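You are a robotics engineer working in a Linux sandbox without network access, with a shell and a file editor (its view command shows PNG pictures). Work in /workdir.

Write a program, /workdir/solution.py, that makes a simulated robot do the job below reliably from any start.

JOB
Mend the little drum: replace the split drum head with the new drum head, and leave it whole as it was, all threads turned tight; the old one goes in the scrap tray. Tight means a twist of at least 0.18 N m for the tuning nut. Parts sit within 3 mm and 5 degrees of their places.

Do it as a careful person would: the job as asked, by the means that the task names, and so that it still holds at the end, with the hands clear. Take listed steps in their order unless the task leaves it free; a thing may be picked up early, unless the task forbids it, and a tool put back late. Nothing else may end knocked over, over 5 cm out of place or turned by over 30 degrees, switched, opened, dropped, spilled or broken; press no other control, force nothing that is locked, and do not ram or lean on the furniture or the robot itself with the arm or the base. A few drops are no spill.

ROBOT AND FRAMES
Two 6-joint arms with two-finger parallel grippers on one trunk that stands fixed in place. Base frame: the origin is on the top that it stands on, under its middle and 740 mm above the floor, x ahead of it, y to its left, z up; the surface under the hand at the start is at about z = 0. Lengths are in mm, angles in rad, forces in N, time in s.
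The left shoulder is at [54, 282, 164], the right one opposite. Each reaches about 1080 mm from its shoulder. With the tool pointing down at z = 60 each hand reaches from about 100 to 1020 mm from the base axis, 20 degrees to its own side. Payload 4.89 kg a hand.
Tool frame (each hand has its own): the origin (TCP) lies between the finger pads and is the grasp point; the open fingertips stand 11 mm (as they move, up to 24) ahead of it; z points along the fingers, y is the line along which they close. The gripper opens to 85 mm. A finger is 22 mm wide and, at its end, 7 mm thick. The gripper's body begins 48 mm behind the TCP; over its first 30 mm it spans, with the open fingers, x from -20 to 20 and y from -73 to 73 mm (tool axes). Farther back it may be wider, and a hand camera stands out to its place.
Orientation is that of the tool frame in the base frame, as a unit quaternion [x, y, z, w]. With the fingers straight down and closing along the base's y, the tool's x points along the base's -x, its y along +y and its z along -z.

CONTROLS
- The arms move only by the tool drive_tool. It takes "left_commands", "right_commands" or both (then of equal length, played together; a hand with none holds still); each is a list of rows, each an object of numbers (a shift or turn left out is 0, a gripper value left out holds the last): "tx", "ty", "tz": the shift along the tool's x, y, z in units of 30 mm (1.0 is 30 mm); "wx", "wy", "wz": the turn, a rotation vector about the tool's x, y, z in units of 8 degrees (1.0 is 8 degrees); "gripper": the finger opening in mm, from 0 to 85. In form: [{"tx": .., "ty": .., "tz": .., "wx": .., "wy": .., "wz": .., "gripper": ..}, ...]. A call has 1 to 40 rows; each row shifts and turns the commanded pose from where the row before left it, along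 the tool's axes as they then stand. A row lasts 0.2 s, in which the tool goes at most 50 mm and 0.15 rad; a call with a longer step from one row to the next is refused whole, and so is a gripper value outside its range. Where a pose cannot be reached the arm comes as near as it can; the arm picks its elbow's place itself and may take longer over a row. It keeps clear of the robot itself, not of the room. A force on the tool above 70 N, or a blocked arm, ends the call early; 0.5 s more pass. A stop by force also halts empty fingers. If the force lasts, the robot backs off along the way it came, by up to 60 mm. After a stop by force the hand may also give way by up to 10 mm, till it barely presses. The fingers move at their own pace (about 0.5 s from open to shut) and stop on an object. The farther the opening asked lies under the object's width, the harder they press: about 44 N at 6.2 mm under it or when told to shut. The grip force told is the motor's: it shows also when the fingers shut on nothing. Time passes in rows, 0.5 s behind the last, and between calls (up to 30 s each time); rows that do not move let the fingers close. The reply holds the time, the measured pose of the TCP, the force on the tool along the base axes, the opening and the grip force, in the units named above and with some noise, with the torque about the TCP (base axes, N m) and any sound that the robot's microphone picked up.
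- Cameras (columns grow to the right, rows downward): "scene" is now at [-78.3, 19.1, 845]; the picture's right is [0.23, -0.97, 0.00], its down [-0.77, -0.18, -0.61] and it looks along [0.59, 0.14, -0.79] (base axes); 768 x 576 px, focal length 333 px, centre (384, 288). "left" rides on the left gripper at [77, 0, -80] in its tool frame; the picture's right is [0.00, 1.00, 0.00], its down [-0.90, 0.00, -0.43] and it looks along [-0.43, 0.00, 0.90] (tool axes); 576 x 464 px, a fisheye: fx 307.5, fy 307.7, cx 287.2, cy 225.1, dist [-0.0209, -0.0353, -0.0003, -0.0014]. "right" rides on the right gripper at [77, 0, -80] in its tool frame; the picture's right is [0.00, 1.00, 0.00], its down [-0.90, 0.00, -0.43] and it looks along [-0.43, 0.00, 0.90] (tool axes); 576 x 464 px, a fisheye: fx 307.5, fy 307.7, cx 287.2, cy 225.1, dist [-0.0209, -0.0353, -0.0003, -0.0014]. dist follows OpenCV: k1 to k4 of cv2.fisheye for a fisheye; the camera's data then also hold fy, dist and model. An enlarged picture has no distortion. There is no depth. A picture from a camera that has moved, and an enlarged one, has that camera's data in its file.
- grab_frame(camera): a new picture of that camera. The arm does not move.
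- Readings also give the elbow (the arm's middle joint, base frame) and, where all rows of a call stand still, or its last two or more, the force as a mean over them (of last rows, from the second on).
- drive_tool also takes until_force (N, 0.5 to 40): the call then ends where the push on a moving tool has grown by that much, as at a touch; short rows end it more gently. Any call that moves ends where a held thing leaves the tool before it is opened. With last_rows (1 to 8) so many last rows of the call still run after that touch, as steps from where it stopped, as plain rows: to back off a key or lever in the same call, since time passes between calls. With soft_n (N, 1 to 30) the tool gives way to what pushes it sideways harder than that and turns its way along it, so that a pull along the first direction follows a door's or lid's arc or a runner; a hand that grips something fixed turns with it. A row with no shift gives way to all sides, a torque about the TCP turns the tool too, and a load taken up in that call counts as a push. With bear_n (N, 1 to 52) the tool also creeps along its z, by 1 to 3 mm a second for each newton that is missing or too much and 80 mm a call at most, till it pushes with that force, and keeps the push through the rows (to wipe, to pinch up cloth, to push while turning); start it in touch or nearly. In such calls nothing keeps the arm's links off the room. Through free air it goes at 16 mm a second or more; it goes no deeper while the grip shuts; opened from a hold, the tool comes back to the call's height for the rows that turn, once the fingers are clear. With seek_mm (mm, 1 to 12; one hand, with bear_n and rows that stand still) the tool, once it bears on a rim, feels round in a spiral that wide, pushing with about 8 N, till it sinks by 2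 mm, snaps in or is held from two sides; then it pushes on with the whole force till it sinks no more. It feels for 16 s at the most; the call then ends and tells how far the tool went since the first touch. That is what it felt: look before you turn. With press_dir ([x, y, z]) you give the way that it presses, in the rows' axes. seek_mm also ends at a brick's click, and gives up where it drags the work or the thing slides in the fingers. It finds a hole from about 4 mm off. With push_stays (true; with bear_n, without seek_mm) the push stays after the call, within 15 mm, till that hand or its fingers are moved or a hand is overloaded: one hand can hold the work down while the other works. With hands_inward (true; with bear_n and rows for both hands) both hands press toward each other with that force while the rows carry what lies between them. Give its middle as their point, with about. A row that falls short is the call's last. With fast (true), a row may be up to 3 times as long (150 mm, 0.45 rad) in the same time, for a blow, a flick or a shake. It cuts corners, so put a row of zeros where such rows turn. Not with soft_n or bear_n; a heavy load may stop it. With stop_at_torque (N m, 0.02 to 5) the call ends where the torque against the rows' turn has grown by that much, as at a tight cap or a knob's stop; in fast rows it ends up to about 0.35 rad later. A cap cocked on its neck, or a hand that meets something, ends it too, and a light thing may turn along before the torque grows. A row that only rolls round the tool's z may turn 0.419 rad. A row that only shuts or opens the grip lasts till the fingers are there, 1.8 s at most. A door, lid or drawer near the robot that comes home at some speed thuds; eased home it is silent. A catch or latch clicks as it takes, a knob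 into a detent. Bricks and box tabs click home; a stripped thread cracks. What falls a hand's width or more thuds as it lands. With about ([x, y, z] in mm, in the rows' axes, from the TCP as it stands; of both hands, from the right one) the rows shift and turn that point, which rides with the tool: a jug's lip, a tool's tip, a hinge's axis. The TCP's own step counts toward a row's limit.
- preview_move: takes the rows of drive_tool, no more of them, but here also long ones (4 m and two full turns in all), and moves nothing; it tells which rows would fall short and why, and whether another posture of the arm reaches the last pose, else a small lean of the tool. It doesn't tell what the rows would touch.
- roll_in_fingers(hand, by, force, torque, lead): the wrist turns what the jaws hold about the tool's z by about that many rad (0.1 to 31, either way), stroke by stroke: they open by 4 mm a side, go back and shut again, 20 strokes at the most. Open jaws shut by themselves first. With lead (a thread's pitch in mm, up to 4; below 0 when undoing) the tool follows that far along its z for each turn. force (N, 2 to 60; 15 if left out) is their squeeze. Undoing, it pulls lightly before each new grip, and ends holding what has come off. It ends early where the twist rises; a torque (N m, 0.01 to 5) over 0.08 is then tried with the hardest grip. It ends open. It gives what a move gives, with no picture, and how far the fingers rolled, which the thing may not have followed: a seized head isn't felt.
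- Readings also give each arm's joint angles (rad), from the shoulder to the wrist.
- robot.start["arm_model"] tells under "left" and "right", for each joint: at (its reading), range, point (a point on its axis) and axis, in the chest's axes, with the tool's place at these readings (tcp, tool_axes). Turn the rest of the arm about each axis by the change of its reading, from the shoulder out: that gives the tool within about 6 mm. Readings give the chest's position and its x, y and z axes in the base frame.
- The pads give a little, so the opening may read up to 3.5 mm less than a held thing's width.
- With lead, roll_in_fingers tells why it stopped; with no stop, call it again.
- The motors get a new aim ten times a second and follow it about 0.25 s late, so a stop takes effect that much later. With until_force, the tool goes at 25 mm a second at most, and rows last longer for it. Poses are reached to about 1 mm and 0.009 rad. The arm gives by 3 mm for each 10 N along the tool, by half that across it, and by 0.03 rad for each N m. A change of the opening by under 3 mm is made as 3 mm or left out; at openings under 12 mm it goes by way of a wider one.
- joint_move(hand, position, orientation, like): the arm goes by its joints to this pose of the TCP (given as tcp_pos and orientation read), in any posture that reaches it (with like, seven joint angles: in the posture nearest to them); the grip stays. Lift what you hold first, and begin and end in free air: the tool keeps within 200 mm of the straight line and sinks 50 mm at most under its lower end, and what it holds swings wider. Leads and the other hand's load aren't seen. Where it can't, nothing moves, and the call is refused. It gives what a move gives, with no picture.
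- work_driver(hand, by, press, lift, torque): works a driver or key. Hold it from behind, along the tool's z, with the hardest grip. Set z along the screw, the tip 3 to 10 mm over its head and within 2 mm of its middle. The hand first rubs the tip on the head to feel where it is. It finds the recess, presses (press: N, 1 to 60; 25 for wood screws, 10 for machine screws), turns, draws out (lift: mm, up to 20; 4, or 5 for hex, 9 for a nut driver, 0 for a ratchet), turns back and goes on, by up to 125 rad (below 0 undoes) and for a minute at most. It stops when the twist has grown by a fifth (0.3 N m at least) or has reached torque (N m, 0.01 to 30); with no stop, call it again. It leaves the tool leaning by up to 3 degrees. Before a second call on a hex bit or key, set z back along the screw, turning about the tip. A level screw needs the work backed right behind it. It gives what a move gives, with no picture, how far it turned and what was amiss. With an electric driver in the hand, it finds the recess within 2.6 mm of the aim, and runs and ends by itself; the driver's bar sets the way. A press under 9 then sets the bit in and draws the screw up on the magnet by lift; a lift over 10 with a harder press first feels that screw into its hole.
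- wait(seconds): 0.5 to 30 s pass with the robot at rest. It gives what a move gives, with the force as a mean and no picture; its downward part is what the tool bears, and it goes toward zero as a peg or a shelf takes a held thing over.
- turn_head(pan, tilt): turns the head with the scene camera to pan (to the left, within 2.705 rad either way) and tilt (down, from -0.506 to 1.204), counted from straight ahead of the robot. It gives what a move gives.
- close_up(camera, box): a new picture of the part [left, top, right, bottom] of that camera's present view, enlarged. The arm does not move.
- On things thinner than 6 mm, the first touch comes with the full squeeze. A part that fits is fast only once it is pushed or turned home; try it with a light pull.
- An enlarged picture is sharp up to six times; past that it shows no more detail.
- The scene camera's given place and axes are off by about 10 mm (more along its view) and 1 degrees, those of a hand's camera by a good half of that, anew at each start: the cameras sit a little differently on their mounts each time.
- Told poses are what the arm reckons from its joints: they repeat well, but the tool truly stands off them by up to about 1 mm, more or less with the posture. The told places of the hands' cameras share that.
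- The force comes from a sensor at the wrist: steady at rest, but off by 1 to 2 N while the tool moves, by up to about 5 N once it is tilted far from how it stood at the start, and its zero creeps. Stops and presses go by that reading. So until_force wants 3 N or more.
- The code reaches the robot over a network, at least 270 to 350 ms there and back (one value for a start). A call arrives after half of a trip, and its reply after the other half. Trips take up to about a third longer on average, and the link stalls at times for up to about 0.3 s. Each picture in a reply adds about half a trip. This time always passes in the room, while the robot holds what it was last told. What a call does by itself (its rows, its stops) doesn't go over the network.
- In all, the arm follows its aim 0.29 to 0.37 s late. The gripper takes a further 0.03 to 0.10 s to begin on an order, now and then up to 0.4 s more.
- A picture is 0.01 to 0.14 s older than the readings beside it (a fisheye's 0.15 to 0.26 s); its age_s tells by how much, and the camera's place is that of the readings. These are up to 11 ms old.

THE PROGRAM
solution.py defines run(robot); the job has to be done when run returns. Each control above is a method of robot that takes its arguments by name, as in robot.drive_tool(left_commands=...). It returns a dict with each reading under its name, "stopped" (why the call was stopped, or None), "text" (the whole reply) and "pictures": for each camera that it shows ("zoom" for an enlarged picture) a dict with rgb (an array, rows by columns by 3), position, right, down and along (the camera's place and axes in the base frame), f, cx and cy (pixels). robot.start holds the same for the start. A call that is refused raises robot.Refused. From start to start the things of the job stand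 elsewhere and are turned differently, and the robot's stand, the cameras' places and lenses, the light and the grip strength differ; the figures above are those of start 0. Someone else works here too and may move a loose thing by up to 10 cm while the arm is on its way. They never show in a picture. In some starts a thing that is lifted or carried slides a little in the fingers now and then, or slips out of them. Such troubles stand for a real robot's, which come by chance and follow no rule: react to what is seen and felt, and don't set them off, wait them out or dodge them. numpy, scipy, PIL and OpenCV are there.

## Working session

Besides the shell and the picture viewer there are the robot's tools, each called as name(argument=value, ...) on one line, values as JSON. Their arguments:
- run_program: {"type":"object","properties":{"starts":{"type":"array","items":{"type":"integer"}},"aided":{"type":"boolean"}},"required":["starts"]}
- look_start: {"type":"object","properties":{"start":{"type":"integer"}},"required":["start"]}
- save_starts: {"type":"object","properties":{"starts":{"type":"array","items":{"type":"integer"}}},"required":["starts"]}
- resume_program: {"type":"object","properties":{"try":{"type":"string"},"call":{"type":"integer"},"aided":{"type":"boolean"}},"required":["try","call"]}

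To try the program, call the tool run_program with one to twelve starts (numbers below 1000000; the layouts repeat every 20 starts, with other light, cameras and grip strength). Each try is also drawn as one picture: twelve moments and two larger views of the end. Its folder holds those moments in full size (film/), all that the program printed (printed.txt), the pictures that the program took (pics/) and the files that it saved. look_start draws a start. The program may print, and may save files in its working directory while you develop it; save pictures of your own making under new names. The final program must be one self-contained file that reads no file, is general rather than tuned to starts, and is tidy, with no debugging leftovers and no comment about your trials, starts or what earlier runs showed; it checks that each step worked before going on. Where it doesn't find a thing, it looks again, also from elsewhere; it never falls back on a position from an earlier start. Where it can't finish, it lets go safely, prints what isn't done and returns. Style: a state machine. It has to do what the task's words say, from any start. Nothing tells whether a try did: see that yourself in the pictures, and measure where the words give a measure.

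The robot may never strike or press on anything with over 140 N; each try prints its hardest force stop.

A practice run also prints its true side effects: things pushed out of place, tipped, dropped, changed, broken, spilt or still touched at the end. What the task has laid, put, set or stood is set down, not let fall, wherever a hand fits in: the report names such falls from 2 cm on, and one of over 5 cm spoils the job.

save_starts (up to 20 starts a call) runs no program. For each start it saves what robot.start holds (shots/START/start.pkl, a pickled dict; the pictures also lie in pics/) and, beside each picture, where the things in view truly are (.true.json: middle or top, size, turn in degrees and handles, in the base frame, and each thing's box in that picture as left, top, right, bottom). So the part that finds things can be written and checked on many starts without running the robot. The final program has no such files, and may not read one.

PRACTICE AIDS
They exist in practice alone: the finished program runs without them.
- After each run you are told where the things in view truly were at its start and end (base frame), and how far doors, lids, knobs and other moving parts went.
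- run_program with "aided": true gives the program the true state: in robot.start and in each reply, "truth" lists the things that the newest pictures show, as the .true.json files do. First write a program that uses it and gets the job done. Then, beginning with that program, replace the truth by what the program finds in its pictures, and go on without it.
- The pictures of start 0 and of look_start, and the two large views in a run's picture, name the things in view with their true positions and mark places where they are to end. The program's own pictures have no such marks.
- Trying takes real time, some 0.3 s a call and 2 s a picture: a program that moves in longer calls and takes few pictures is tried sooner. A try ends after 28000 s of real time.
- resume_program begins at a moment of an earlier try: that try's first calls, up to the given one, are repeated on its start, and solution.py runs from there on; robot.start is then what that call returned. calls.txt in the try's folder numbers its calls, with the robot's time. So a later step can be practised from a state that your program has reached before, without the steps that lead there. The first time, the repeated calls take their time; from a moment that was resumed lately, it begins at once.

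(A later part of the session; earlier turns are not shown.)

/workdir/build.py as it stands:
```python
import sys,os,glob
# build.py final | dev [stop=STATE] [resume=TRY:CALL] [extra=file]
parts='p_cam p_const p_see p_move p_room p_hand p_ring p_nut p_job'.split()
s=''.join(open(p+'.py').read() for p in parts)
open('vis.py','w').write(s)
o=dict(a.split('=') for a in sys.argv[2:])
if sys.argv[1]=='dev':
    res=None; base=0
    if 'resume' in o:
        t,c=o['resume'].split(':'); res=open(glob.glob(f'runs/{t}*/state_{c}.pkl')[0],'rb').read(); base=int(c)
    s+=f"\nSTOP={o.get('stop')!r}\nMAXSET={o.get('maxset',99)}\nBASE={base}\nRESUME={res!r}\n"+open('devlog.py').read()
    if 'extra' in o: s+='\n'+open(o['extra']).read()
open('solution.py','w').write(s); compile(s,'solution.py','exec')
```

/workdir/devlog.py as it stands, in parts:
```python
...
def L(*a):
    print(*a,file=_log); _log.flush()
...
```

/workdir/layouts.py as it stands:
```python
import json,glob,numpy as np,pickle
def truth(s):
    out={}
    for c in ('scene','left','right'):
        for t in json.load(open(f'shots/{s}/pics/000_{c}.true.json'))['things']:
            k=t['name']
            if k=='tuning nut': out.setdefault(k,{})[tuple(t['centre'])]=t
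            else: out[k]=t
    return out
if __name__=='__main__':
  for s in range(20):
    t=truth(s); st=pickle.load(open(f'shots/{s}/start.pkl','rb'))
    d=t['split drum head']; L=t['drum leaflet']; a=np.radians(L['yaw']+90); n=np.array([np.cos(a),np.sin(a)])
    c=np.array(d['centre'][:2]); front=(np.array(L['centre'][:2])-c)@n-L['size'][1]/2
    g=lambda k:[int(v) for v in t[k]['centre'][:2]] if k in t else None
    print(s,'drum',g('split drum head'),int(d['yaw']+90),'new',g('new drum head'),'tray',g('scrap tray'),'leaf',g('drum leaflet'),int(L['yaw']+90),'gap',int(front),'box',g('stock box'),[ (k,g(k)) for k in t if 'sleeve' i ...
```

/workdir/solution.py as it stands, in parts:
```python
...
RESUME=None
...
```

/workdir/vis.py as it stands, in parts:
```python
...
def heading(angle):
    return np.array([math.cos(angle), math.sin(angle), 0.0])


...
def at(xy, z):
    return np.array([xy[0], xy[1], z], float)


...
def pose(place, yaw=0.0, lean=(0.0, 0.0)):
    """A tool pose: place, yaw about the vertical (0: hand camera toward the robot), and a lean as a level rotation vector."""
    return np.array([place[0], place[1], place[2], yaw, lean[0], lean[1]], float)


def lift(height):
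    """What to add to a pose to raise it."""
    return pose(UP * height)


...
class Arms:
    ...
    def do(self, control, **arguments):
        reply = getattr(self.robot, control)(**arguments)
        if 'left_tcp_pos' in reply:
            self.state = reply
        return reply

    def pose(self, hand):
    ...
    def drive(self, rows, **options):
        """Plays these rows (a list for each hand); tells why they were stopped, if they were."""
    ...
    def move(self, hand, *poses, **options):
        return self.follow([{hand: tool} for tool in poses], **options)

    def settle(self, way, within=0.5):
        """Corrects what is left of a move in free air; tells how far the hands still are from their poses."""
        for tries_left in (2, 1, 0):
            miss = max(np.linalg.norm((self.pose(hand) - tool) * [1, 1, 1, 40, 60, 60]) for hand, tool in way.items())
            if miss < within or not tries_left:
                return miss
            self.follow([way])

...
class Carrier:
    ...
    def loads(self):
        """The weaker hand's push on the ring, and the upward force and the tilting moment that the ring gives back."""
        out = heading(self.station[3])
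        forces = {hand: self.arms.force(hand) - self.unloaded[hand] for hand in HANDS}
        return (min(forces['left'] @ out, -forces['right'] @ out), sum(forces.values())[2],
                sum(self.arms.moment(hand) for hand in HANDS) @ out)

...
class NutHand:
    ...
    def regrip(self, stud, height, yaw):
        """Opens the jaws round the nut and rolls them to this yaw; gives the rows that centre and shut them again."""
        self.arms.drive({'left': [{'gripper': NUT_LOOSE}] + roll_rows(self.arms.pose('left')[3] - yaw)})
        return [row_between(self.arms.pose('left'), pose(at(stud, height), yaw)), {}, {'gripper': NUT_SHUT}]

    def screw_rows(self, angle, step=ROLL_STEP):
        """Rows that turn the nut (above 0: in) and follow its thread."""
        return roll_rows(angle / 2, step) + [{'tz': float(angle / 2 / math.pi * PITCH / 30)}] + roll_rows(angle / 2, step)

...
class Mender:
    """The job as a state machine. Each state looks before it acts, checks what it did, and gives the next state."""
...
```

```bash
cd /workdir && python3 lg.py 020_start11 104 122 | sed -E 's/ (tuningn|newdrum|splitdr)\[[^ ]*//g' | grep -v '^ ~ *$' | cut -c1-130; echo; python3 lg.py 020_start7 307 327 | sed -E 's/ (newdrum|splitdr)\[[^ ]*//g' | grep -v '^ ~ *$' | cut -c1-150
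```

```text
104 hover>travel l 210.9 62.4 321.9 0.01 F -0.2 0.4 0.4 M -0.06 -0.03 -0.01 w 84.8 
 = locate [([171.96, 62.89, 115.92]), 0.0, '']
 = see_hoop_on_drum [(-0.08), {0: ([273.1 , 34.68, 127. ]), 1: ([145.85, 164.6 , 127. ]), 2: ([ 96.83, -10.61, 127. ])}, {2: ([ 96
 = sweep [(-4.05), (1.71)]
107 come_down>travel l 97.6 -11.7 165.9 -4.05 F 0.2 0.1 0.2 M -0.02 0.02 -0.01 w 40.3 
108 come_down>settle l 96.5 -10.6 165.8 -4.05 F 0.2 0.3 0.5 M -0.05 0.03 -0.01 w 40.3 
109 unscrew>come_down l 96.6 -10.4 140.9 -4.05 F -0.2 0.6 -0.2 M -0.09 -0.04 0.00 w 40.3 
110 unscrew>grip l 96.7 -10.1 141.1 -4.05 F -0.3 0.2 0.0 M -0.02 -0.07 -0.01 w 25.7 
 ~ drumhoo[176,63,106]y-99t0
111 unscrew l 95.9 -11.2 142.0 1.71 F -3.1 -2.8 -0.9 M -0.06 0.00 -0.05 w 24.1 
112 unscrew>regrip l 96.8 -10.2 141.6 -4.05 F 0.1 0.7 -0.4 M -0.10 0.01 -0.03 w 35.6 
 ~ drumhoo[170,68,106]y-95t0
113 unscrew l 95.7 -11.7 143.5 1.71 F -3.6 -3.6 0.0 M -0.13 -0.03 -0.07 w 24.1 
 ~ drumhoo[169,68,106]y-95t0
114 unscrew>regrip l 96.8 -10.8 143.4 -4.05 F 0.2 0.3 -0.4 M -0.04 0.03 -0.02 w 35.6 
 ~ drumhoo[169,74,106]y-93t0
115 unscrew l 95.6 -9.9 144.7 1.71 F -4.7 2.7 3.9 M 0.15 0.04 -0.05 w 24.1 
116 unscrew>regrip l 96.5 -10.8 144.5 -4.05 F 0.1 0.7 -0.2 M -0.10 0.01 -0.01 w 35.6 
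 ~ drumhoo[169,75,106]y-93t0
117 unscrew l 96.9 -11.6 145.5 1.71 F 0.0 -4.4 -0.3 M -0.02 -0.02 -0.04 w 24.1 
118 unscrew>regrip l 97.3 -10.6 144.9 -4.05 F -0.6 0.4 -0.4 M -0.05 -0.09 -0.01 w 35.6 
 ~ drumhoo[169,75,106]y-94t0
119 unscrew l 96.2 -10.3 145.9 1.71 F -3.5 0.2 0.9 M -0.03 0.03 -0.03 w 25.7 
120 unscrew>regrip l 96.9 -10.5 145.7 -4.05 F -0.4 0.4 -0.5 M -0.06 -0.06 0.00 w 34.6 
121 unscrew l 96.3 -10.8 147.7 1.71 F -0.3 0.7 0.0 M -0.12 -0.09 -0.04 w 25.7 
122 unscrew>regrip l 96.9 -10.8 147.4 -4.05 F -0.3 0.3 0.2 M -0.04 -0.07 -0.01 w 34.6 

307 start_on>travel l 303.7 19.7 164.1 2.14 F 0.3 0.4 -0.1 M -0.04 0.06 0.03 w 24.1 
 ~ tuningn[304,20,135]y55t1
308 start_on>settle l 303.6 19.8 163.2 2.15 F 0.4 0.2 -0.1 M -0.01 0.06 0.03 w 24.1 
 ~ tuningn[304,21,136]y55t1
309 start_on>settle l 303.4 20.8 164.0 2.15 F -0.3 0.4 0.3 M -0.02 -0.02 -0.01 w 24.1 
 ~ tuningn[303,20,128]y55t0
310 start_on l 302.9 19.8 156.4 2.14 F 0.4 -0.1 -0.5 M 0.03 0.05 0.02 w 24.1 ST 7 (left hand): the force on the tool changed 
 ~ drumhoo[226,60,106]y-116t0 tuningn[308,20,119]y55t0
311 start_on l 307.8 19.3 146.8 2.14 F 0.6 -2.7 0.9 M -0.02 0.05 -0.04 w 24.1 ST 3 (left hand): it sank and bears again, or is
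 ~ tuningn[308,20,118]y86t0
312 start_on l 308.2 19.8 145.9 -3.61 F 3.8 -3.7 -0.3 M 0.11 -0.11 0.04 w 24.1 
 ~ drumhoo[227,60,106]y-116t0 tuningn[308,21,118]y86t0
313 start_on>pulls_off l 308.6 20.4 145.8 -3.61 F 1.4 -0.4 -1.5 M -0.02 0.00 -0.02 w 24.1 ST 3 (left hand): the force on the tool changed 
 ~ tuningn[379,580,14]y-142t0 tuningn[460,580,14]y-113t0 tuningn[308,20,119]y86t0
314 start_on>pulls_off l 307.6 19.9 146.5 -3.61 F 3.7 -1.0 -2.4 M -0.08 0.05 -0.01 w 24.1 
 = start_on 5.76
 = sweep [(-3.61), (2.15)]
315 run_down>regrip l 307.0 19.4 146.5 2.14 F 0.2 0.5 0.0 M -0.07 0.05 -0.02 w 35.7 
 ~ drumhoo[226,58,106]y-117t0 tuningn[307,18,118]y88t0
316 run_down l 304.6 20.2 147.1 2.15 F 4.2 0.4 -0.5 M -0.02 0.08 0.00 w 25.5 
 ~ drumhoo[225,57,106]y-114t0 tuningn[308,20,117]y131t0
317 run_down l 303.6 21.5 146.2 -3.61 F 0.4 4.0 1.6 M 0.05 0.10 0.04 w 24.1 
 ~ drumhoo[226,57,106]y-114t0
318 run_down>regrip l 303.4 20.6 145.9 2.14 F 0.1 0.3 0.2 M -0.03 0.04 0.01 w 35.7 
 ~ drumhoo[224,55,106]y-116t0 tuningn[307,17,117]y133t0
319 run_down l 304.1 20.0 146.4 2.14 F 2.4 1.3 2.6 M -0.02 0.01 -0.01 w 25.5 
 ~ drumhoo[231,67,106]y-123t0 tuningn[379,580,14]y-142t0 tuningn[460,580,14]y-113t0 tuningn[308,19,116]y176t0
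320 run_down l 303.6 20.9 145.1 -3.61 F -0.9 4.3 3.9 M 0.13 0.13 0.05 w 24.1 
321 run_down>regrip l 303.6 19.8 144.8 2.15 F 0.4 0.0 0.6 M 0.01 0.07 -0.01 w 35.7 
 ~ drumhoo[231,66,106]y-123t0 tuningn[307,17,116]y177t0
322 run_down l 304.2 19.7 145.2 2.14 F 3.5 0.7 2.3 M 0.00 0.05 -0.03 w 25.5 
 ~ drumhoo[241,80,106]y-133t0 tuningn[307,19,115]y-140t0
323 run_down l 302.2 21.0 144.0 -3.61 F -3.9 4.4 1.3 M 0.00 0.08 0.02 w 24.1 
324 run_down>regrip l 303.4 20.4 143.7 2.14 F 0.6 0.0 0.1 M -0.01 0.09 0.01 w 35.7 
 ~ drumhoo[240,79,106]y-134t0 tuningn[306,17,115]y-139t0
325 run_down l 303.9 20.4 144.1 2.15 F 4.7 0.0 0.8 M 0.04 0.10 -0.02 w 25.5 
 ~ drumhoo[238,82,106]y-133t0 tuningn[379,580,14]y-142t0 tuningn[304,20,115]y-95t0
326 run_down l 302.0 20.5 143.3 -3.61 F -2.1 3.6 1.2 M 0.07 0.06 0.03 w 24.1 
 ~ tuningn[460,580,14]y-113t0
327 run_down>regrip l 303.2 19.5 142.8 0.59 F 0.0 0.3 0.4 M -0.02 0.02 0.01 w 35.7 
```

```bash
cd /workdir && for r in 020_start11 020_start7; do python3 lg.py $r 280 430 | grep -B2 ' start_on l' | sed -E 's/ (newdrum|splitdr)\[[^ ]*//g' | grep -v '^ ~ *$\|^--' | cut -c1-120; done | head -70; grep -l roll_in_fingers e*.py dev*.py; grep -l soft_n e*.py dev*.py
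```

```text
308 start_on>settle l 260.2 67.8 163.6 2.17 F -0.3 0.4 -0.2 M -0.04 -0.07 0.00 w 24.1 
 ~ tuningn[261,67,130]y-34t0
309 start_on l 260.2 67.6 158.6 2.17 F -0.3 0.2 -0.8 M -0.01 -0.06 0.00 w 24.1 ST 5 (left hand): the force on the tool c
 ~ tuningn[260,68,119]y-34t0
310 start_on l 259.7 68.3 148.0 2.17 F 0.5 0.3 0.3 M -0.06 0.01 0.00 w 24.1 ST 3 (left hand): it sank and bears again, o
 ~ tuningn[260,68,118]y-3t0
311 start_on l 259.7 68.7 147.3 -3.59 F -0.6 1.5 -0.1 M -0.05 -0.11 0.03 w 24.1 
348 start_on>settle l 114.0 172.9 163.4 2.08 F -0.4 0.1 -0.5 M -0.02 -0.08 0.00 w 25.7 
 ~ tuningn[114,174,130]y-9t0
349 start_on l 114.0 173.8 157.9 2.08 F 0.2 0.3 0.7 M -0.06 -0.01 0.01 w 25.7 ST 5 (left hand): the force on the tool ch
 ~ tuningn[111,172,119]y-8t0 tuningn[260,67,114]y-124t0
350 start_on l 111.3 171.9 147.2 2.08 F 0.2 0.1 0.5 M -0.02 -0.03 0.00 w 25.7 ST 3 (left hand): it sank and bears again,
 ~ drumhoo[170,76,106]y-95t0 tuningn[111,172,118]y24t0
351 start_on l 111.4 171.6 146.2 -3.68 F -0.2 0.0 0.1 M 0.08 -0.04 0.03 w 25.7 
389 start_on>settle l 91.5 -2.7 163.6 1.70 F -0.2 0.2 -0.6 M -0.02 -0.05 0.00 w 25.7 
 ~ tuningn[92,-2,130]y17t1
390 start_on l 91.7 -2.7 158.8 1.71 F -0.4 -0.2 0.9 M 0.03 -0.07 0.00 w 25.7 ST 6 (left hand): the force on the tool cha
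 ~ drumhoo[170,77,106]y-97t0 tuningn[93,-6,119]y24t0 tuningn[114,175,114]y-67t0
391 start_on l 92.9 -6.1 147.3 1.70 F -0.4 -0.3 0.6 M 0.04 -0.09 -0.10 w 24.8 ST 3 (left hand): it sank and bears again,
 ~ tuningn[93,-6,118]y60t0
392 start_on l 92.8 -6.1 146.4 -4.05 F -0.1 0.4 -0.1 M -0.01 -0.05 0.02 w 24.1 
309 start_on>settle l 303.4 20.8 164.0 2.15 F -0.3 0.4 0.3 M -0.02 -0.02 -0.01 w 24.1 
 ~ tuningn[303,20,128]y55t0
310 start_on l 302.9 19.8 156.4 2.14 F 0.4 -0.1 -0.5 M 0.03 0.05 0.02 w 24.1 ST 7 (left hand): the force on the tool cha
 ~ drumhoo[226,60,106]y-116t0 tuningn[308,20,119]y55t0
311 start_on l 307.8 19.3 146.8 2.14 F 0.6 -2.7 0.9 M -0.02 0.05 -0.04 w 24.1 ST 3 (left hand): it sank and bears again,
 ~ tuningn[308,20,118]y86t0
312 start_on l 308.2 19.8 145.9 -3.61 F 3.8 -3.7 -0.3 M 0.11 -0.11 0.04 w 24.1 
353 start_on>settle l 252.0 193.3 162.8 2.48 F 0.5 0.2 -0.3 M -0.01 0.08 0.00 w 24.1 
 ~ drumhoo[238,82,106]y-133t0 tuningn[379,580,14]y-142t0 tuningn[252,194,128]y29t1
354 start_on l 251.8 193.2 159.5 2.48 F 0.3 0.2 -0.6 M -0.01 0.07 0.00 w 24.1 ST 4 (left hand): the force on the tool ch
 ~ drumhoo[238,82,106]y-135t0 tuningn[254,194,119]y29t0 tuningn[303,19,114]y24t0
355 start_on l 253.9 194.1 150.1 2.48 F -0.1 0.5 0.4 M 0.02 0.09 -0.01 w 24.1 ST 3 (left hand): it sank and bears again,
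 ~ tuningn[254,194,118]y60t0
356 start_on l 253.6 194.4 148.7 -3.28 F 0.6 -0.3 -0.6 M 0.04 0.09 0.03 w 24.1 
394 start_on>settle l 126.5 63.7 163.3 1.87 F 0.3 0.2 -0.6 M 0.01 0.06 -0.02 w 25.2 
 ~ tuningn[126,64,119]y-42t0
395 start_on l 125.8 63.7 147.8 1.87 F 0.2 -0.2 0.1 M 0.06 0.10 -0.01 w 25.2 ST 10 (left hand): the force on the tool ch
 ~ tuningn[126,64,118]y-20t0
396 start_on l 125.2 64.4 146.9 -3.89 F -2.8 2.5 1.5 M 0.07 0.15 0.02 w 24.1 
e10.py
e2.py
e3.py
e4.py
devlog.py
```

```bash
cd /workdir && python3 lg.py 020_start7 1 700 | grep '#####\|!!!!' | head -20 | tr '\n' ' '; echo; for r in 020_start11 020_start7; do python3 lg.py $r 225 300 | grep 'lower>' | cut -c1-130; echo; done; cat t8.py
```

```text
##### survey 1 ##### nuts_off 31 ##### nuts_off 67 ##### nuts_off 101 ##### nuts_off 135 ##### hoop_off 138 ##### old_head_out 168 ##### old_head_out 206 ##### new_head_on 209 ##### hoop_on 250 ##### nuts_on 290 ##### nuts_on 331 ##### nuts_on 375 ##### tighten 415 
238 lower>shift c 154.7 76.4 134.2 dz0.8 d189.5 sq 12 12 side 1 -2 up -0.5 -0.2 Mo -0.14 Ms 0.17 -0.12 
240 lower>shift c 154.7 76.5 130.8 dz1.9 d189.3 sq 12 13 side 2 -3 up -0.2 -0.2 Mo -0.19 Ms 0.14 -0.03 
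241 lower>shift c 154.5 76.7 127.5 dz1.1 d189.6 sq 12 13 side 1 -2 up -0.2 -0.5 Mo -0.09 Ms 0.19 -0.09 
242 lower>shift c 154.4 77.0 124.8 dz1.5 d189.4 sq 13 13 side 1 -2 up 0.1 -0.6 Mo -0.09 Ms 0.17 -0.11 
243 lower>shift c 154.4 76.5 121.5 dz1.4 d189.3 sq 12 11 side 1 -2 up 0.2 0.4 Mo -0.13 Ms 0.12 -0.16 
244 lower>shift c 154.6 76.8 118.5 dz1.5 d189.3 sq 13 14 side 1 -3 up 0.0 -0.2 Mo -0.18 Ms 0.22 -0.05 
245 lower>shift c 154.2 76.8 115.4 dz1.8 d189.3 sq 13 13 side 1 -2 up -0.2 0.0 Mo -0.11 Ms 0.17 -0.14 
246 lower>shift c 154.7 76.7 112.8 dz1.0 d189.4 sq 12 13 side 1 -2 up -0.1 -0.3 Mo -0.12 Ms 0.20 -0.11 
247 lower>shift c 154.0 76.6 109.6 dz0.6 d189.3 sq 11 12 side 2 -2 up -0.2 -0.9 Mo -0.11 Ms 0.20 -0.14 
248 lower>shift c 154.8 76.7 107.3 dz0.2 d189.5 sq 12 13 side 1 -3 up 0.6 2.2 Mo -0.11 Ms 0.17 -0.04 
249 lower>shift c 154.9 76.8 106.7 dz0.4 d189.5 sq 14 15 side -0 -2 up 7.6 8.1 Mo -0.19 Ms 0.08 0.04 
278 lower>shift c 153.7 76.6 148.9 dz-1.3 d192.2 sq 12 13 side 1 -2 up -0.4 -1.8 Mo -0.11 Ms 0.08 0.01 
280 lower>shift c 154.4 77.0 145.4 dz-0.5 d192.5 sq 11 13 side 2 -3 up -0.8 -2.1 Mo -0.17 Ms 0.17 0.02 
281 lower>shift c 154.1 77.1 142.3 dz-0.8 d192.3 sq 11 12 side 2 -3 up -0.9 -1.9 Mo -0.14 Ms 0.07 -0.02 
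282 lower>shift c 154.3 77.4 139.1 dz-1.0 d192.5 sq 12 13 side 2 -4 up -0.5 -2.3 Mo -0.22 Ms 0.10 -0.03 
283 lower>shift c 154.2 77.4 136.1 dz-0.6 d192.1 sq 13 14 side 2 -3 up -1.0 -1.9 Mo -0.16 Ms 0.14 -0.05 
284 lower>shift c 153.9 77.5 133.4 dz-0.6 d192.0 sq 11 11 side 2 -3 up -1.0 -1.6 Mo -0.16 Ms 0.09 -0.15 
285 lower>shift c 154.2 77.3 130.3 dz-1.0 d192.3 sq 13 13 side 2 -3 up -1.1 -1.3 Mo -0.16 Ms 0.11 -0.04 
286 lower>shift c 154.6 77.2 127.2 dz-0.9 d192.4 sq 11 12 side 1 -3 up -1.4 -1.7 Mo -0.19 Ms 0.14 -0.06 
287 lower>shift c 154.1 77.3 124.2 dz-0.7 d192.3 sq 12 12 side 3 -3 up -1.0 -1.4 Mo -0.01 Ms 0.08 -0.04 
288 lower>shift c 154.1 77.5 122.4 dz-0.8 d192.3 sq 13 15 side 1 -4 up 2.0 3.0 Mo -0.11 Ms 0.04 0.01 

236 lower>shift c 205.6 62.0 134.3 dz-0.8 d188.9 sq 12 11 side -1 1 up 0.0 0.0 Mo 0.01 Ms 0.20 -0.29 
238 lower>shift c 206.2 61.7 130.8 dz-0.2 d188.8 sq 14 14 side -2 1 up -0.3 0.3 Mo -0.10 Ms 0.20 -0.20 
239 lower>shift c 206.6 62.2 128.2 dz-0.1 d188.5 sq 13 13 side -2 1 up -0.2 0.1 Mo -0.08 Ms 0.22 -0.24 
240 lower>shift c 206.6 62.5 125.2 dz0.7 d188.8 sq 14 13 side -2 1 up 0.1 0.6 Mo -0.07 Ms 0.28 -0.31 
241 lower>shift c 206.2 62.3 122.1 dz0.4 d188.7 sq 13 13 side -2 1 up 0.4 -0.1 Mo -0.04 Ms 0.19 -0.19 
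242 lower>shift c 206.6 62.5 118.9 dz0.0 d189.1 sq 13 13 side -2 2 up 0.3 0.5 Mo -0.02 Ms 0.14 -0.24 
243 lower>shift c 206.3 62.3 115.8 dz0.1 d188.8 sq 13 12 side -1 1 up 0.3 0.2 Mo -0.02 Ms 0.20 -0.29 
244 lower>shift c 206.6 62.2 113.2 dz-0.3 d188.8 sq 14 15 side -2 2 up -0.1 -0.2 Mo -0.01 Ms 0.26 -0.23 
245 lower>shift c 206.7 62.1 110.2 dz-0.5 d189.0 sq 15 14 side -2 2 up -0.2 0.1 Mo 0.05 Ms 0.23 -0.34 
246 lower>shift c 206.7 62.4 107.8 dz-0.9 d188.6 sq 15 15 side -2 1 up 0.8 4.4 Mo 0.12 Ms 0.22 -0.31 
275 lower>shift c 206.1 61.9 148.4 dz-0.2 d192.4 sq 12 12 side 0 -1 up -0.6 -0.6 Mo -0.07 Ms 0.19 -0.13 
277 lower>shift c 207.4 62.6 145.8 dz-0.4 d192.0 sq 12 12 side -1 0 up -0.7 -1.2 Mo -0.09 Ms 0.19 -0.11 
278 lower>shift c 207.1 62.6 143.2 dz-0.2 d192.1 sq 12 12 side -0 -0 up -0.6 -0.8 Mo -0.03 Ms 0.15 -0.11 
279 lower>shift c 207.2 62.4 139.5 dz-1.0 d192.2 sq 11 11 side -1 0 up -0.8 -0.9 Mo -0.07 Ms 0.14 -0.18 
280 lower>shift c 207.4 62.4 136.6 dz-0.5 d192.0 sq 13 13 side 0 -0 up -1.0 -0.6 Mo -0.05 Ms 0.09 -0.12 
281 lower>shift c 207.1 62.4 133.7 dz-0.6 d192.1 sq 12 12 side 0 -1 up -0.8 -0.5 Mo -0.01 Ms 0.14 -0.17 
282 lower>shift c 207.3 62.5 130.8 dz-0.3 d192.1 sq 11 12 side -0 -1 up -0.2 -0.6 Mo -0.08 Ms 0.19 -0.09 
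283 lower>shift c 207.4 62.4 127.9 dz-0.5 d192.1 sq 12 12 side -0 0 up -0.7 -1.0 Mo -0.04 Ms 0.14 -0.16 
284 lower>shift c 207.1 62.2 124.8 dz0.3 d192.1 sq 12 13 side -0 -0 up -0.9 -0.7 Mo -0.04 Ms 0.17 0.02 
285 lower>shift c 207.0 62.3 122.4 dz-0.2 d192.5 sq 10 11 side 0 -0 up 0.2 1.1 Mo -0.14 Ms 0.14 -0.09 
286 lower>shift c 207.4 62.3 121.4 dz-0.8 d192.4 sq 12 13 side -2 -1 up 6.0 6.8 Mo -0.11 Ms 0.08 -0.09 

from lab import *
from layouts import truth
ims=[]
for s in (1,3,9,11,16,19):
    d=pickle.load(open(f'runs/015_start{s}/state_28.pkl','rb')); t=truth(s); k=d['keep']
    print(s,'drum',k['drum'].round(2),np.mean([n['centre'] for n in t['tuning nut'].values()],0).round(1),'new',k['new_head'].round(),t['new drum head']['centre'],'tray',k['tray'].round(1),t['scrap tray']['centre'],t['scrap tray']['yaw'],'hoop',k['hoop'].round(2),'mount',d['mount'].round(3))
    r=Room(); r.things=d['things']; r.open_by=d['open_by']
    x,y=np.meshgrid(np.arange(900,-100,-3.),np.arange(750,-650,-3.),indexing='ij'); P=np.stack([x,y,0*x],-1)
    g=r.gap(P); u=r.unknown_by(P)
    im=np.dstack([np.clip(g*3,0,255)]*3); im[g<0]=(0,120,255); im[u<0]=(255,80,80)
    for n,tt in t.items():
        if n=='tuning nut' or 'centre' not in tt: continue
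        c=tt['centre']; box=cv2.boxPoints(((c[0],c[1]),tt['size'][:2],tt['yaw']))
        px=np.stack([(750-box[:,1])/3,(900-box[:,0])/3],-1).astype(np.int32); im=np.ascontiguousarray(im); cv2.polylines(im,[px],True,(0,200,0),1)
    ims.append(im)
show('v/a.png',ims,3)
```

```bash
cd /workdir && grep -h -i 'crack\|sound' runs/020_start7/log.txt | head -3; cp runs/020_start11/state_292.pkl runs/020_start11/state_308.pkl && cat > x3.py <<'E'
def run(robot):
    m=Mender(robot); d=pickle.loads(RESUME); m.__dict__.update(d['keep']); m.room.things=d['things']; m.room.open_by=d['open_by']; m.scout.mount=d['mount']
    A=m.arms; over=pose((260.0,68.05,163.5),2.16)
    for off in ((0,0),(1.5,0),(-1.5,0),(0,1.5),(0,-1.5),(3,0),(-3,0)):
        o=over+pose((*off,0)); L('off',off)
        A.settle({'left':o},0.7)
        A.move('left',o+lift(-20),step=2,until_force=12)
        A.move('left',pose(at(A.pose('left'),163.5),2.16))
    for off in ((0,0),(2,0),(-2,0),(0,2),(0,-2)):
        o=over+pose((*off,0)); L('soft off',off)
        A.settle({'left':o+lift(-3)},0.7)
        r=A.do('drive_tool',left_commands=[{}]*10,bear_n=8,soft_n=1.5)
        A.move('left',pose(at(A.pose('left'),163.5),2.16))
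E
python3 build.py dev resume=020_start11:308 extra=x3.py
```

```text
(no output)
```

resume_program(try="020_start11", call=308, aided=true)

```text
start 11: the program ran to its end; ended at 650 s after 41 calls; force stops 0; side effects: dr nut2 is still touched; picture: runs/021_start11/film.png
truly, at the start (base frame, mm): drum shell middle [184.0, 60.0, 58.0], turned -102.0 degrees; new drum head middle [323.0, 338.0, 37.0], turned -173.0 degrees; drum hoop middle [185.0, 60.0, 106.0], turned -102.0 degrees; tuning nut middle [275.0, 41.0, 113.0], turned -102.0 degrees; tuning nut middle [139.0, 162.0, 113.0], turned -102.0 degrees; tuning nut middle [102.0, -16.0, 113.0], turned -102.0 degrees; split drum head middle [172.0, 63.0, 95.0], turned -102.0 degrees; scrap top [400.0, -230.0, 4.0], turned -90.0 degrees; scrap tray middle [400.0, -230.0, 15.0], turned -90.0 degrees; drum leaflet middle [674.0, 125.0, 133.0], turned -99.0 degrees; single sleeve middle [688.0, -452.0, 10.0], turned -89.0 degrees; single sleeve middle [693.0, -447.0, 6.0], turned -89.0 degrees; single sleeve middle [693.0, -454.0, 2.0], turned -93.0 degrees
truly, at the end (base frame, mm): drum shell middle [176.0, 74.0, 58.0], turned -94.0 degrees; new drum head middle [164.0, 75.0, 95.0], turned -167.0 degrees; drum hoop middle [177.0, 74.0, 106.0], turned -94.0 degrees; tuning nut middle [519.0, 460.0, 14.0], turned -82.0 degrees; tuning nut middle [461.0, 519.0, 14.0], turned -129.0 degrees; tuning nut middle [260.0, 66.0, 131.0], turned -34.0 degrees; split drum head middle [401.0, -231.0, 11.0], turned -135.0 degrees; scrap top [400.0, -231.0, 4.0], turned -90.0 degrees; round block middle [323.0, 338.0, 21.0], turned -173.0 degrees; scrap tray middle [400.0, -231.0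, 15.0], turned -90.0 degrees; drum leaflet middle [674.0, 125.0, 133.0], turned -99.0 degrees
```

```bash
cd /workdir && python3 lg.py 021_start11 300 400 | sed -E 's/ (newdrum|splitdr)\[[^ ]*//g; s/ tuningn\[(519|461)[^ ]*//g; s/\(left hand\): //' | grep -v '^ ~ *$' | cut -c1-140
```

```text
309 grab_frame drumhoo[169,76,106]y-94t0 tuningn[261,67,134]y-34t0
off (0, 0)
 ~ tuningn[260,68,119]y-34t0
310 n=11 l 259.9 68.2 147.9 2.16 F -3.1 2.8 10.5 M 0.11 0.02 0.02 w 24.1 
 ~ drumhoo[171,76,106]y-95t0 tuningn[261,68,130]y-34t3
311 n=1 l 259.9 68.1 159.0 2.16 F -0.6 0.2 -0.9 M -0.02 -0.10 -0.02 w 24.1 
off (1.5, 0)
 ~ tuningn[263,68,134]y-34t3
312 settle l 261.7 68.5 163.6 2.16 F 0.0 0.2 -0.8 M -0.01 -0.02 -0.01 w 24.1 
 ~ drumhoo[171,75,106]y-95t0 tuningn[263,67,119]y-34t0
313 n=11 l 262.2 67.5 148.1 2.16 F 0.7 3.0 10.0 M 0.04 0.04 -0.01 w 24.1 
 ~ drumhoo[172,75,106]y-95t0 tuningn[263,67,130]y-34t3
314 n=1 l 261.8 67.6 159.6 2.16 F -0.4 0.4 -1.1 M -0.04 -0.07 -0.02 w 24.1 
off (-1.5, 0)
 ~ tuningn[260,68,134]y-34t2
315 settle l 258.8 68.3 163.1 2.16 F -0.5 0.5 -1.3 M -0.05 -0.10 -0.02 w 24.1 
 ~ tuningn[260,68,130]y-34t2
316 n=10 l 258.9 68.4 159.3 2.16 F 0.0 -0.3 0.7 M 0.00 -0.06 -0.01 w 24.1 ST 6 the force on the tool changed 
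 ~ tuningn[259,68,134]y-34t2
317 n=1 l 257.9 68.4 163.5 2.16 F -0.4 0.6 -0.9 M -0.08 -0.07 -0.01 w 24.1 
off (0, 1.5)
 ~ tuningn[261,69,134]y-34t2
318 settle l 260.0 69.8 163.2 2.16 F -0.3 0.3 -0.9 M -0.04 -0.07 -0.01 w 24.1 
 ~ tuningn[261,69,130]y-34t2
319 n=10 l 260.2 69.5 158.9 2.16 F 0.4 -0.1 0.8 M 0.02 -0.02 -0.01 w 24.1 ST 6 the force on the tool changed 
 ~ tuningn[261,69,134]y-35t2
320 n=1 l 260.1 69.7 163.5 2.15 F -0.2 0.0 -0.4 M 0.01 -0.05 -0.02 w 24.1 
off (0, -1.5)
 ~ tuningn[261,66,135]y-34t2
321 settle l 260.2 66.1 164.0 2.16 F -0.1 0.8 -0.5 M -0.10 -0.04 -0.01 w 24.1 
322 settle l 260.3 66.8 163.7 2.16 F -0.3 0.5 -0.4 M -0.05 -0.06 -0.01 w 24.1 
 ~ drumhoo[172,75,106]y-95t0 tuningn[261,66,130]y-34t2
323 n=11 l 260.4 66.9 159.1 2.16 F -0.2 -0.1 0.1 M 0.01 -0.08 0.00 w 24.1 ST 7 the force on the tool changed 
 ~ tuningn[261,67,134]y-34t1
324 n=1 l 260.3 67.0 163.2 2.16 F -0.4 0.1 -1.0 M 0.00 -0.07 -0.02 w 24.1 
off (3, 0)
 ~ tuningn[263,68,134]y-34t2
325 settle l 262.1 68.1 163.5 2.16 F -0.3 -0.3 -0.5 M 0.06 -0.06 0.00 w 24.1 
 ~ tuningn[264,68,134]y-34t2
326 settle l 263.4 68.3 163.2 2.16 F -0.8 -0.3 -0.5 M 0.04 -0.15 -0.01 w 24.1 
 ~ drumhoo[173,75,106]y-94t0 tuningn[264,67,119]y-34t0
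327 n=10 l 263.8 67.3 148.4 2.16 F -0.6 0.1 0.4 M -0.02 -0.12 0.01 w 24.1 ST 10 the force on the tool changed
 ~ drumhoo[178,74,106]y-94t0 tuningn[264,67,134]y-34t3
328 n=1 l 262.8 68.1 163.7 2.16 F -0.6 0.1 -0.7 M 0.00 -0.12 -0.01 w 24.1 
off (-3, 0)
 ~ tuningn[259,67,134]y-34t3
329 settle l 257.8 67.6 162.9 2.16 F -0.5 0.3 -0.5 M -0.03 -0.10 -0.03 w 24.1 
 ~ tuningn[257,68,134]y-34t3
330 settle l 256.5 68.4 163.7 2.16 F -0.5 0.0 -0.9 M 0.01 -0.11 -0.01 w 24.1 
 ~ tuningn[258,67,130]y-34t1
331 n=11 l 257.3 67.3 158.8 2.16 F -0.6 0.4 -0.2 M -0.07 -0.12 -0.01 w 24.1 ST 7 the force on the tool changed 
 ~ tuningn[258,68,135]y-34t1
332 n=1 l 257.0 68.5 163.9 2.16 F -0.9 0.6 -0.7 M -0.08 -0.15 -0.01 w 24.1 
soft off (0, 0)
 ~ tuningn[260,67,131]y-34t1
333 settle l 259.8 67.3 160.5 2.16 F -1.2 0.5 -0.5 M -0.07 -0.19 -0.01 w 24.1 
 ~ tuningn[261,68,131]y-34t1
334 settle l 260.4 68.3 160.3 2.16 F -0.9 0.2 -1.6 M -0.02 -0.15 0.00 w 24.1 
 ~ tuningn[261,68,130]y-34t1
335 n=10 l 260.4 68.2 159.2 2.16 F -1.8 -0.7 7.3 M -0.10 -0.15 -0.02 w 24.1 
 ~ tuningn[260,68,131]y-34t1
336 n=1 l 259.5 68.3 159.6 2.16 F -0.5 0.0 -0.8 M 0.01 -0.11 -0.01 w 24.1 
soft off (2, 0)
 ~ drumhoo[178,74,106]y-94t0 tuningn[263,68,132]y-34t1
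337 settle l 262.5 68.4 160.6 2.16 F -0.3 0.2 -0.6 M -0.03 -0.07 -0.02 w 24.1 
 ~ tuningn[263,68,130]y-34t1
338 n=10 l 262.7 68.2 159.1 2.16 F -1.6 -0.6 7.2 M -0.09 -0.05 -0.02 w 24.1 
 ~ tuningn[262,69,131]y-34t2
339 n=1 l 261.5 69.3 159.8 2.16 F -0.6 -0.1 -0.7 M 0.02 -0.13 -0.01 w 24.1 
soft off (-2, 0)
 ~ tuningn[259,67,132]y-34t1
340 settle l 258.5 67.9 161.0 2.16 F -0.4 0.2 -1.1 M -0.01 -0.08 -0.01 w 24.1 
 ~ tuningn[259,68,132]y-34t1
341 settle l 258.4 67.8 160.8 2.16 F -0.3 0.3 -0.4 M -0.01 -0.07 0.00 w 24.1 
 ~ tuningn[258,67,113]y-34t1
342 n=10 l 258.0 67.6 142.1 2.16 F -2.2 2.0 8.9 M -0.02 -0.04 -0.02 w 24.1 
 ~ drumhoo[177,74,106]y-94t0 tuningn[258,67,132]y-34t1
343 n=1 l 258.2 67.6 160.6 2.16 F -0.7 0.2 -0.8 M 0.00 -0.13 -0.02 w 24.1 
soft off (0, 2)
 ~ tuningn[260,70,131]y-34t1
344 settle l 259.8 70.4 160.1 2.16 F -0.3 0.1 -0.7 M 0.00 -0.07 -0.01 w 24.1 
 ~ drumhoo[178,74,107]y-94t1 tuningn[260,70,113]y-34t1
345 n=10 l 259.3 70.5 141.7 2.16 F -3.2 3.3 13.0 M -0.07 -0.02 -0.01 w 24.1 
 ~ tuningn[260,70,130]y-34t1
346 n=1 l 259.3 70.3 158.3 2.16 F -0.2 0.0 -0.5 M 0.01 -0.05 -0.01 w 24.1 
soft off (0, -2)
 ~ tuningn[261,66,132]y-34t1
347 settle l 260.0 66.1 161.1 2.17 F 0.0 0.3 -1.0 M -0.05 -0.02 -0.01 w 24.1 
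 ~ tuningn[261,66,130]y-34t1
348 n=10 l 259.7 66.1 158.8 2.17 F -2.4 -1.4 7.8 M -0.10 -0.05 -0.01 w 24.1 
 ~ drumhoo[177,74,106]y-94t0 tuningn[260,66,131]y-34t1
349 n=1 l 259.7 66.3 159.5 2.16 F -0.5 0.1 -0.2 M 0.00 -0.09 -0.02 w 24.1 
```

```bash
cd /workdir && cat > x3.py <<'E'
def run(robot):
    m=Mender(robot); d=pickle.loads(RESUME); m.__dict__.update(d['keep']); m.room.things=d['things']; m.room.open_by=d['open_by']; m.scout.mount=d['mount']
    A=m.arms; N=m.nuts; over=pose((260.0,68.05,163.5),2.16)
    A.settle({'left':over},0.7)
    A.move('left',over+lift(-22),step=2,until_force=10)
    A.drive({'left':N.screw_rows(5.76)})
    z=147.
    for off,soft in (((0,0),1.5),((2,0),1.5),((2,0),1.0),((0,2),2.5)):
        L('off',off,soft)
        s=np.array([260,68.05])+np.array(off)@np.array([heading(2.16)[:2],heading(2.16+math.pi/2)[:2]])
        A.drive({'left':N.regrip(s,z,2.16)})
        r=A.do('drive_tool',left_commands=N.screw_rows(2.88),soft_n=soft); L('lean',A.pose('left')[4:]*57.3)
        r=A.do('drive_tool',left_commands=N.screw_rows(2.88),soft_n=soft); L('lean',A.pose('left')[4:]*57.3)
        z-=0.9
E
python3 build.py dev resume=020_start11:308 extra=x3.py
```

```text
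(no output)
```

resume_program(try="020_start11", call=308, aided=true)

```text
start 11: the program ran to its end; ended at 639 s after 19 calls; force stops 0; side effects: dr nut2 is still touched; picture: runs/022_start11/film.png
truly, at the start (base frame, mm): drum shell middle [184.0, 60.0, 58.0], turned -102.0 degrees; new drum head middle [323.0, 338.0, 37.0], turned -173.0 degrees; drum hoop middle [185.0, 60.0, 106.0], turned -102.0 degrees; tuning nut middle [275.0, 41.0, 113.0], turned -102.0 degrees; tuning nut middle [139.0, 162.0, 113.0], turned -102.0 degrees; tuning nut middle [102.0, -16.0, 113.0], turned -102.0 degrees; split drum head middle [172.0, 63.0, 95.0], turned -102.0 degrees; scrap top [400.0, -230.0, 4.0], turned -90.0 degrees; scrap tray middle [400.0, -230.0, 15.0], turned -90.0 degrees; drum leaflet middle [674.0, 125.0, 133.0], turned -99.0 degrees; single sleeve middle [688.0, -452.0, 10.0], turned -89.0 degrees; single sleeve middle [693.0, -447.0, 6.0], turned -89.0 degrees; single sleeve middle [693.0, -454.0, 2.0], turned -93.0 degrees
truly, at the end (base frame, mm): drum shell middle [174.0, 76.0, 58.0], turned -97.0 degrees; new drum head middle [161.0, 78.0, 95.0], turned -171.0 degrees; drum hoop middle [175.0, 77.0, 106.0], turned -98.0 degrees; tuning nut middle [519.0, 460.0, 14.0], turned -82.0 degrees; tuning nut middle [461.0, 519.0, 14.0], turned -129.0 degrees; tuning nut middle [265.0, 64.0, 114.0], turned 131.0 degrees; split drum head middle [401.0, -231.0, 11.0], turned -135.0 degrees; scrap top [400.0, -231.0, 4.0], turned -90.0 degrees; round block middle [323.0, 338.0, 21.0], turned -173.0 degrees; scrap tray middle [400.0, -231.0, 15.0], turned -90.0 degrees; drum leaflet middle [674.0, 125.0, 133.0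], turned -99.0 degrees
```

```bash
cd /workdir && python3 lg.py 022_start11 300 400 | sed -E 's/ (newdrum|splitdr)\[[^ ]*//g; s/ tuningn\[(519|461)[^ ]*//g; s/\(left hand\): //' | grep -v '^ ~ *$' | cut -c1-140; grep -o '^3[0-9]* t=[0-9.]*' runs/022_start11/log.txt | tr '\n' ' '
```

```text
309 grab_frame drumhoo[169,76,106]y-94t0 tuningn[261,67,134]y-34t0
 ~ tuningn[260,68,119]y-34t0
310 n=12 l 259.9 68.3 147.9 2.16 F -0.6 0.3 0.3 M 0.04 -0.05 0.02 w 24.1 ST 12 the force on the tool changed
 ~ tuningn[260,68,118]y-4t0
311 n=15 l 259.6 68.3 147.2 -3.59 F -0.4 1.2 0.3 M 0.03 -0.07 0.02 w 24.1 
off (0, 0) 1.5
312 regrip l 259.7 68.3 147.0 2.16 F -0.3 0.3 -0.5 M -0.03 -0.07 0.00 w 35.6 
 ~ tuningn[260,68,118]y-3t0
313 n=3 l 260.0 68.1 147.2 2.16 F -0.2 0.6 0.0 M -0.03 -0.05 -0.02 w 25.7 
 ~ tuningn[260,68,118]y-168t0
314 n=9 l 260.3 68.1 146.8 -0.72 F -0.3 0.1 0.5 M -0.02 -0.07 0.03 w 25.7 
lean [0.04 0.11]
 ~ tuningn[260,68,117]y26t0
315 n=9 l 260.1 68.2 146.4 -3.61 F -0.5 0.6 -0.1 M -0.03 -0.08 0.02 w 25.7 
lean [-0.03 -0.11]
off (2, 0) 1.5
316 regrip l 260.3 68.0 145.9 2.16 F -0.6 0.2 0.0 M -0.01 -0.11 0.00 w 34.6 
317 n=3 l 259.5 69.2 146.1 2.16 F 3.3 0.5 -0.2 M -0.01 -0.12 0.00 w 25.7 
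 ~ drumhoo[170,77,106]y-94t0 tuningn[261,69,117]y-139t0
318 n=9 l 261.7 68.1 145.4 -0.72 F -1.7 -3.5 -0.2 M -0.19 0.00 0.03 w 25.7 
lean [0.15 0.07]
 ~ drumhoo[171,76,106]y-94t0 tuningn[262,68,116]y56t0
319 n=9 l 260.2 68.3 145.2 -3.60 F 0.5 1.7 0.1 M 0.00 -0.07 0.02 w 25.7 
lean [0.25 0.06]
off (2, 0) 1.0
320 regrip l 259.8 68.1 145.8 2.16 F -0.3 0.3 -0.1 M -0.03 -0.07 -0.01 w 34.6 
 ~ drumhoo[171,76,106]y-95t0 tuningn[262,67,116]y56t0
321 n=3 l 259.7 69.9 145.5 2.16 F 3.2 0.7 0.1 M -0.04 -0.14 0.00 w 24.1 
 ~ drumhoo[171,77,106]y-94t0 tuningn[261,70,116]y-109t0
322 n=9 l 263.6 67.7 144.9 -0.72 F -2.5 -3.7 0.1 M -0.04 -0.12 0.03 w 24.1 
lean [-0.36 0.01]
 ~ drumhoo[173,76,106]y-95t0 tuningn[264,67,115]y86t0
323 n=9 l 260.7 67.7 144.7 -3.60 F 1.1 2.5 -0.1 M -0.10 -0.04 0.02 w 24.1 
lean [0.5 0.12]
off (0, 2) 2.5
 ~ tuningn[264,66,115]y86t0
324 regrip l 260.9 67.5 145.5 2.16 F -0.3 0.3 -0.4 M -0.04 -0.06 0.00 w 35.6 
 ~ drumhoo[171,74,106]y-97t0 tuningn[262,63,115]y92t0
325 n=3 l 259.0 67.5 145.1 2.16 F 2.0 0.7 2.0 M 0.05 -0.27 -0.02 w 25.1 
 ~ drumhoo[167,78,106]y-95t0 tuningn[258,70,115]y-64t0
326 n=9 l 262.1 66.2 144.6 -0.72 F -2.5 -3.1 -0.4 M -0.01 -0.19 0.04 w 24.1 
lean [-0.47 0.05]
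 ~ drumhoo[175,77,106]y-98t0 tuningn[265,64,114]y131t0
327 n=9 l 259.9 66.6 144.2 -3.60 F 0.8 1.2 0.2 M -0.02 -0.15 0.03 w 24.1 
lean [0.41 0.26]
310 t=587.0 311 t=591.0 312 t=595.2 313 t=597.0 314 t=599.9 315 t=602.7 316 t=606.9 317 t=608.7 318 t=611.6 319 t=614.5 320 t=618.6 321 t=620.8 322 t=623.8 323 t=626.6 324 t=630.8 325 t=633.5 326 t=636.4 327 t=639.2 
```

```bash
cd /workdir && cat lab.py; ls runs/020_start2/pics | head -30 | tr '\n' ' '; ls runs/020_start2; ls runs | cut -d_ -f1 | uniq -c | tr '\n' ' '; ls runs/019_start2 runs/019_start3
```

```text
import json,glob,pickle,os
from vis import *
NOM=np.array([[0,1,0],[-0.9023,0,-0.4312],[-0.4312,0,0.9023]]).T
def load(f,carrier=None,mount=np.zeros(6)):
    d=json.load(open(f[:-4]+'.json')); d['rgb']=cv2.imread(f)[...,::-1]
    if carrier is None:
        carrier=np.array([d[k] for k in ('right','down','along')]).T@NOM.T if d.get('model')=='fisheye' else np.eye(3)
    return View(d,carrier,mount)
def show(f,ims,cols=3,scale=1):
    ims=[np.clip(i,0,255).astype(np.uint8) for i in ims]
    ims=[np.dstack([i]*3) if i.ndim==2 else i[...,::-1] for i in ims]
    Hh=max(i.shape[0] for i in ims); W=max(i.shape[1] for i in ims)
    M=np.zeros((Hh*((len(ims)+cols-1)//cols),W*cols,3),np.uint8)
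    for k,i in enumerate(ims): M[k//cols*Hh:k//cols*Hh+i.shape[0],k%cols*W:k%cols*W+i.shape[1]]=i
    if scale!=1: M=cv2.resize(M,None,fx=scale,fy=scale,interpolation=cv2.INTER_AREA if scale<1 else cv2.INTER_CUBIC)
    cv2.imwrite(f,M)
def zl(f,m=None):
    d=json.load(open(f[:-4]+'.json'))
    return load(f,np.array([d[k] for k in ('right','down','along')]).T@NOM.T,np.load('m0left.npy') if m is None else m)
import re
def zooms(run):
    """(call, state, file, following log line) for each close_up of a dev run"""
    fs=sorted(glob.glob(f'runs/{run}/pics/*_zoom.png'),key=lambda f:int(os.path.basename(f).split('_')[0])); out=[]; state=None
    ls=open(f'runs/{run}/log.txt').read().split('\n')
    for i,l in enumerate(ls):
        if l.startswith('#####'): state=l.split()[1]
        m=re.match(r'(\d+) close_up',l)
        if m: out.append((int(m.group(1)),state,fs[len(out)],ls[i+1]))
    return out
def mount_of(run):
    f=max(glob.glob(f'runs/{run}/state_*.pkl'),key=lambda f:int(f.split('_')[-1][:-4]))
    return pickle.load(open(f,'rb'))['mount']
000_left.json 000_left.png 000_right.json 000_right.png 000_scene.json 000_scene.png 001_left.json 001_left.png 003_scene.json 003_scene.png 006_zoom.json 006_zoom.png 007_left.json 007_left.png 011_zoom.json 011_zoom.png 012_left.json 012_left.png 016_zoom.json 016_zoom.png 017_left.json 017_left.png 021_zoom.json 021_zoom.png 022_left.json 022_left.png 026_left.json 026_left.png 030_left.json 030_left.png calls.txt
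film
film.png
log.txt
pics
printed.txt
solution.py
state_1.pkl
state_30.pkl
state_59.pkl
      1 002       1 003       1 004       1 005       1 006       1 007       1 008       1 009       1 010       1 011       1 012       1 013       1 014       6 015       6 016       1 017       1 018      12 019       3 020       1 021       1 022 runs/019_start3:
calls.txt
film
film.png
log.txt
pics
plan.txt
printed.txt
solution.pyls: cannot access 'runs/019_start2': No such file or directory
```

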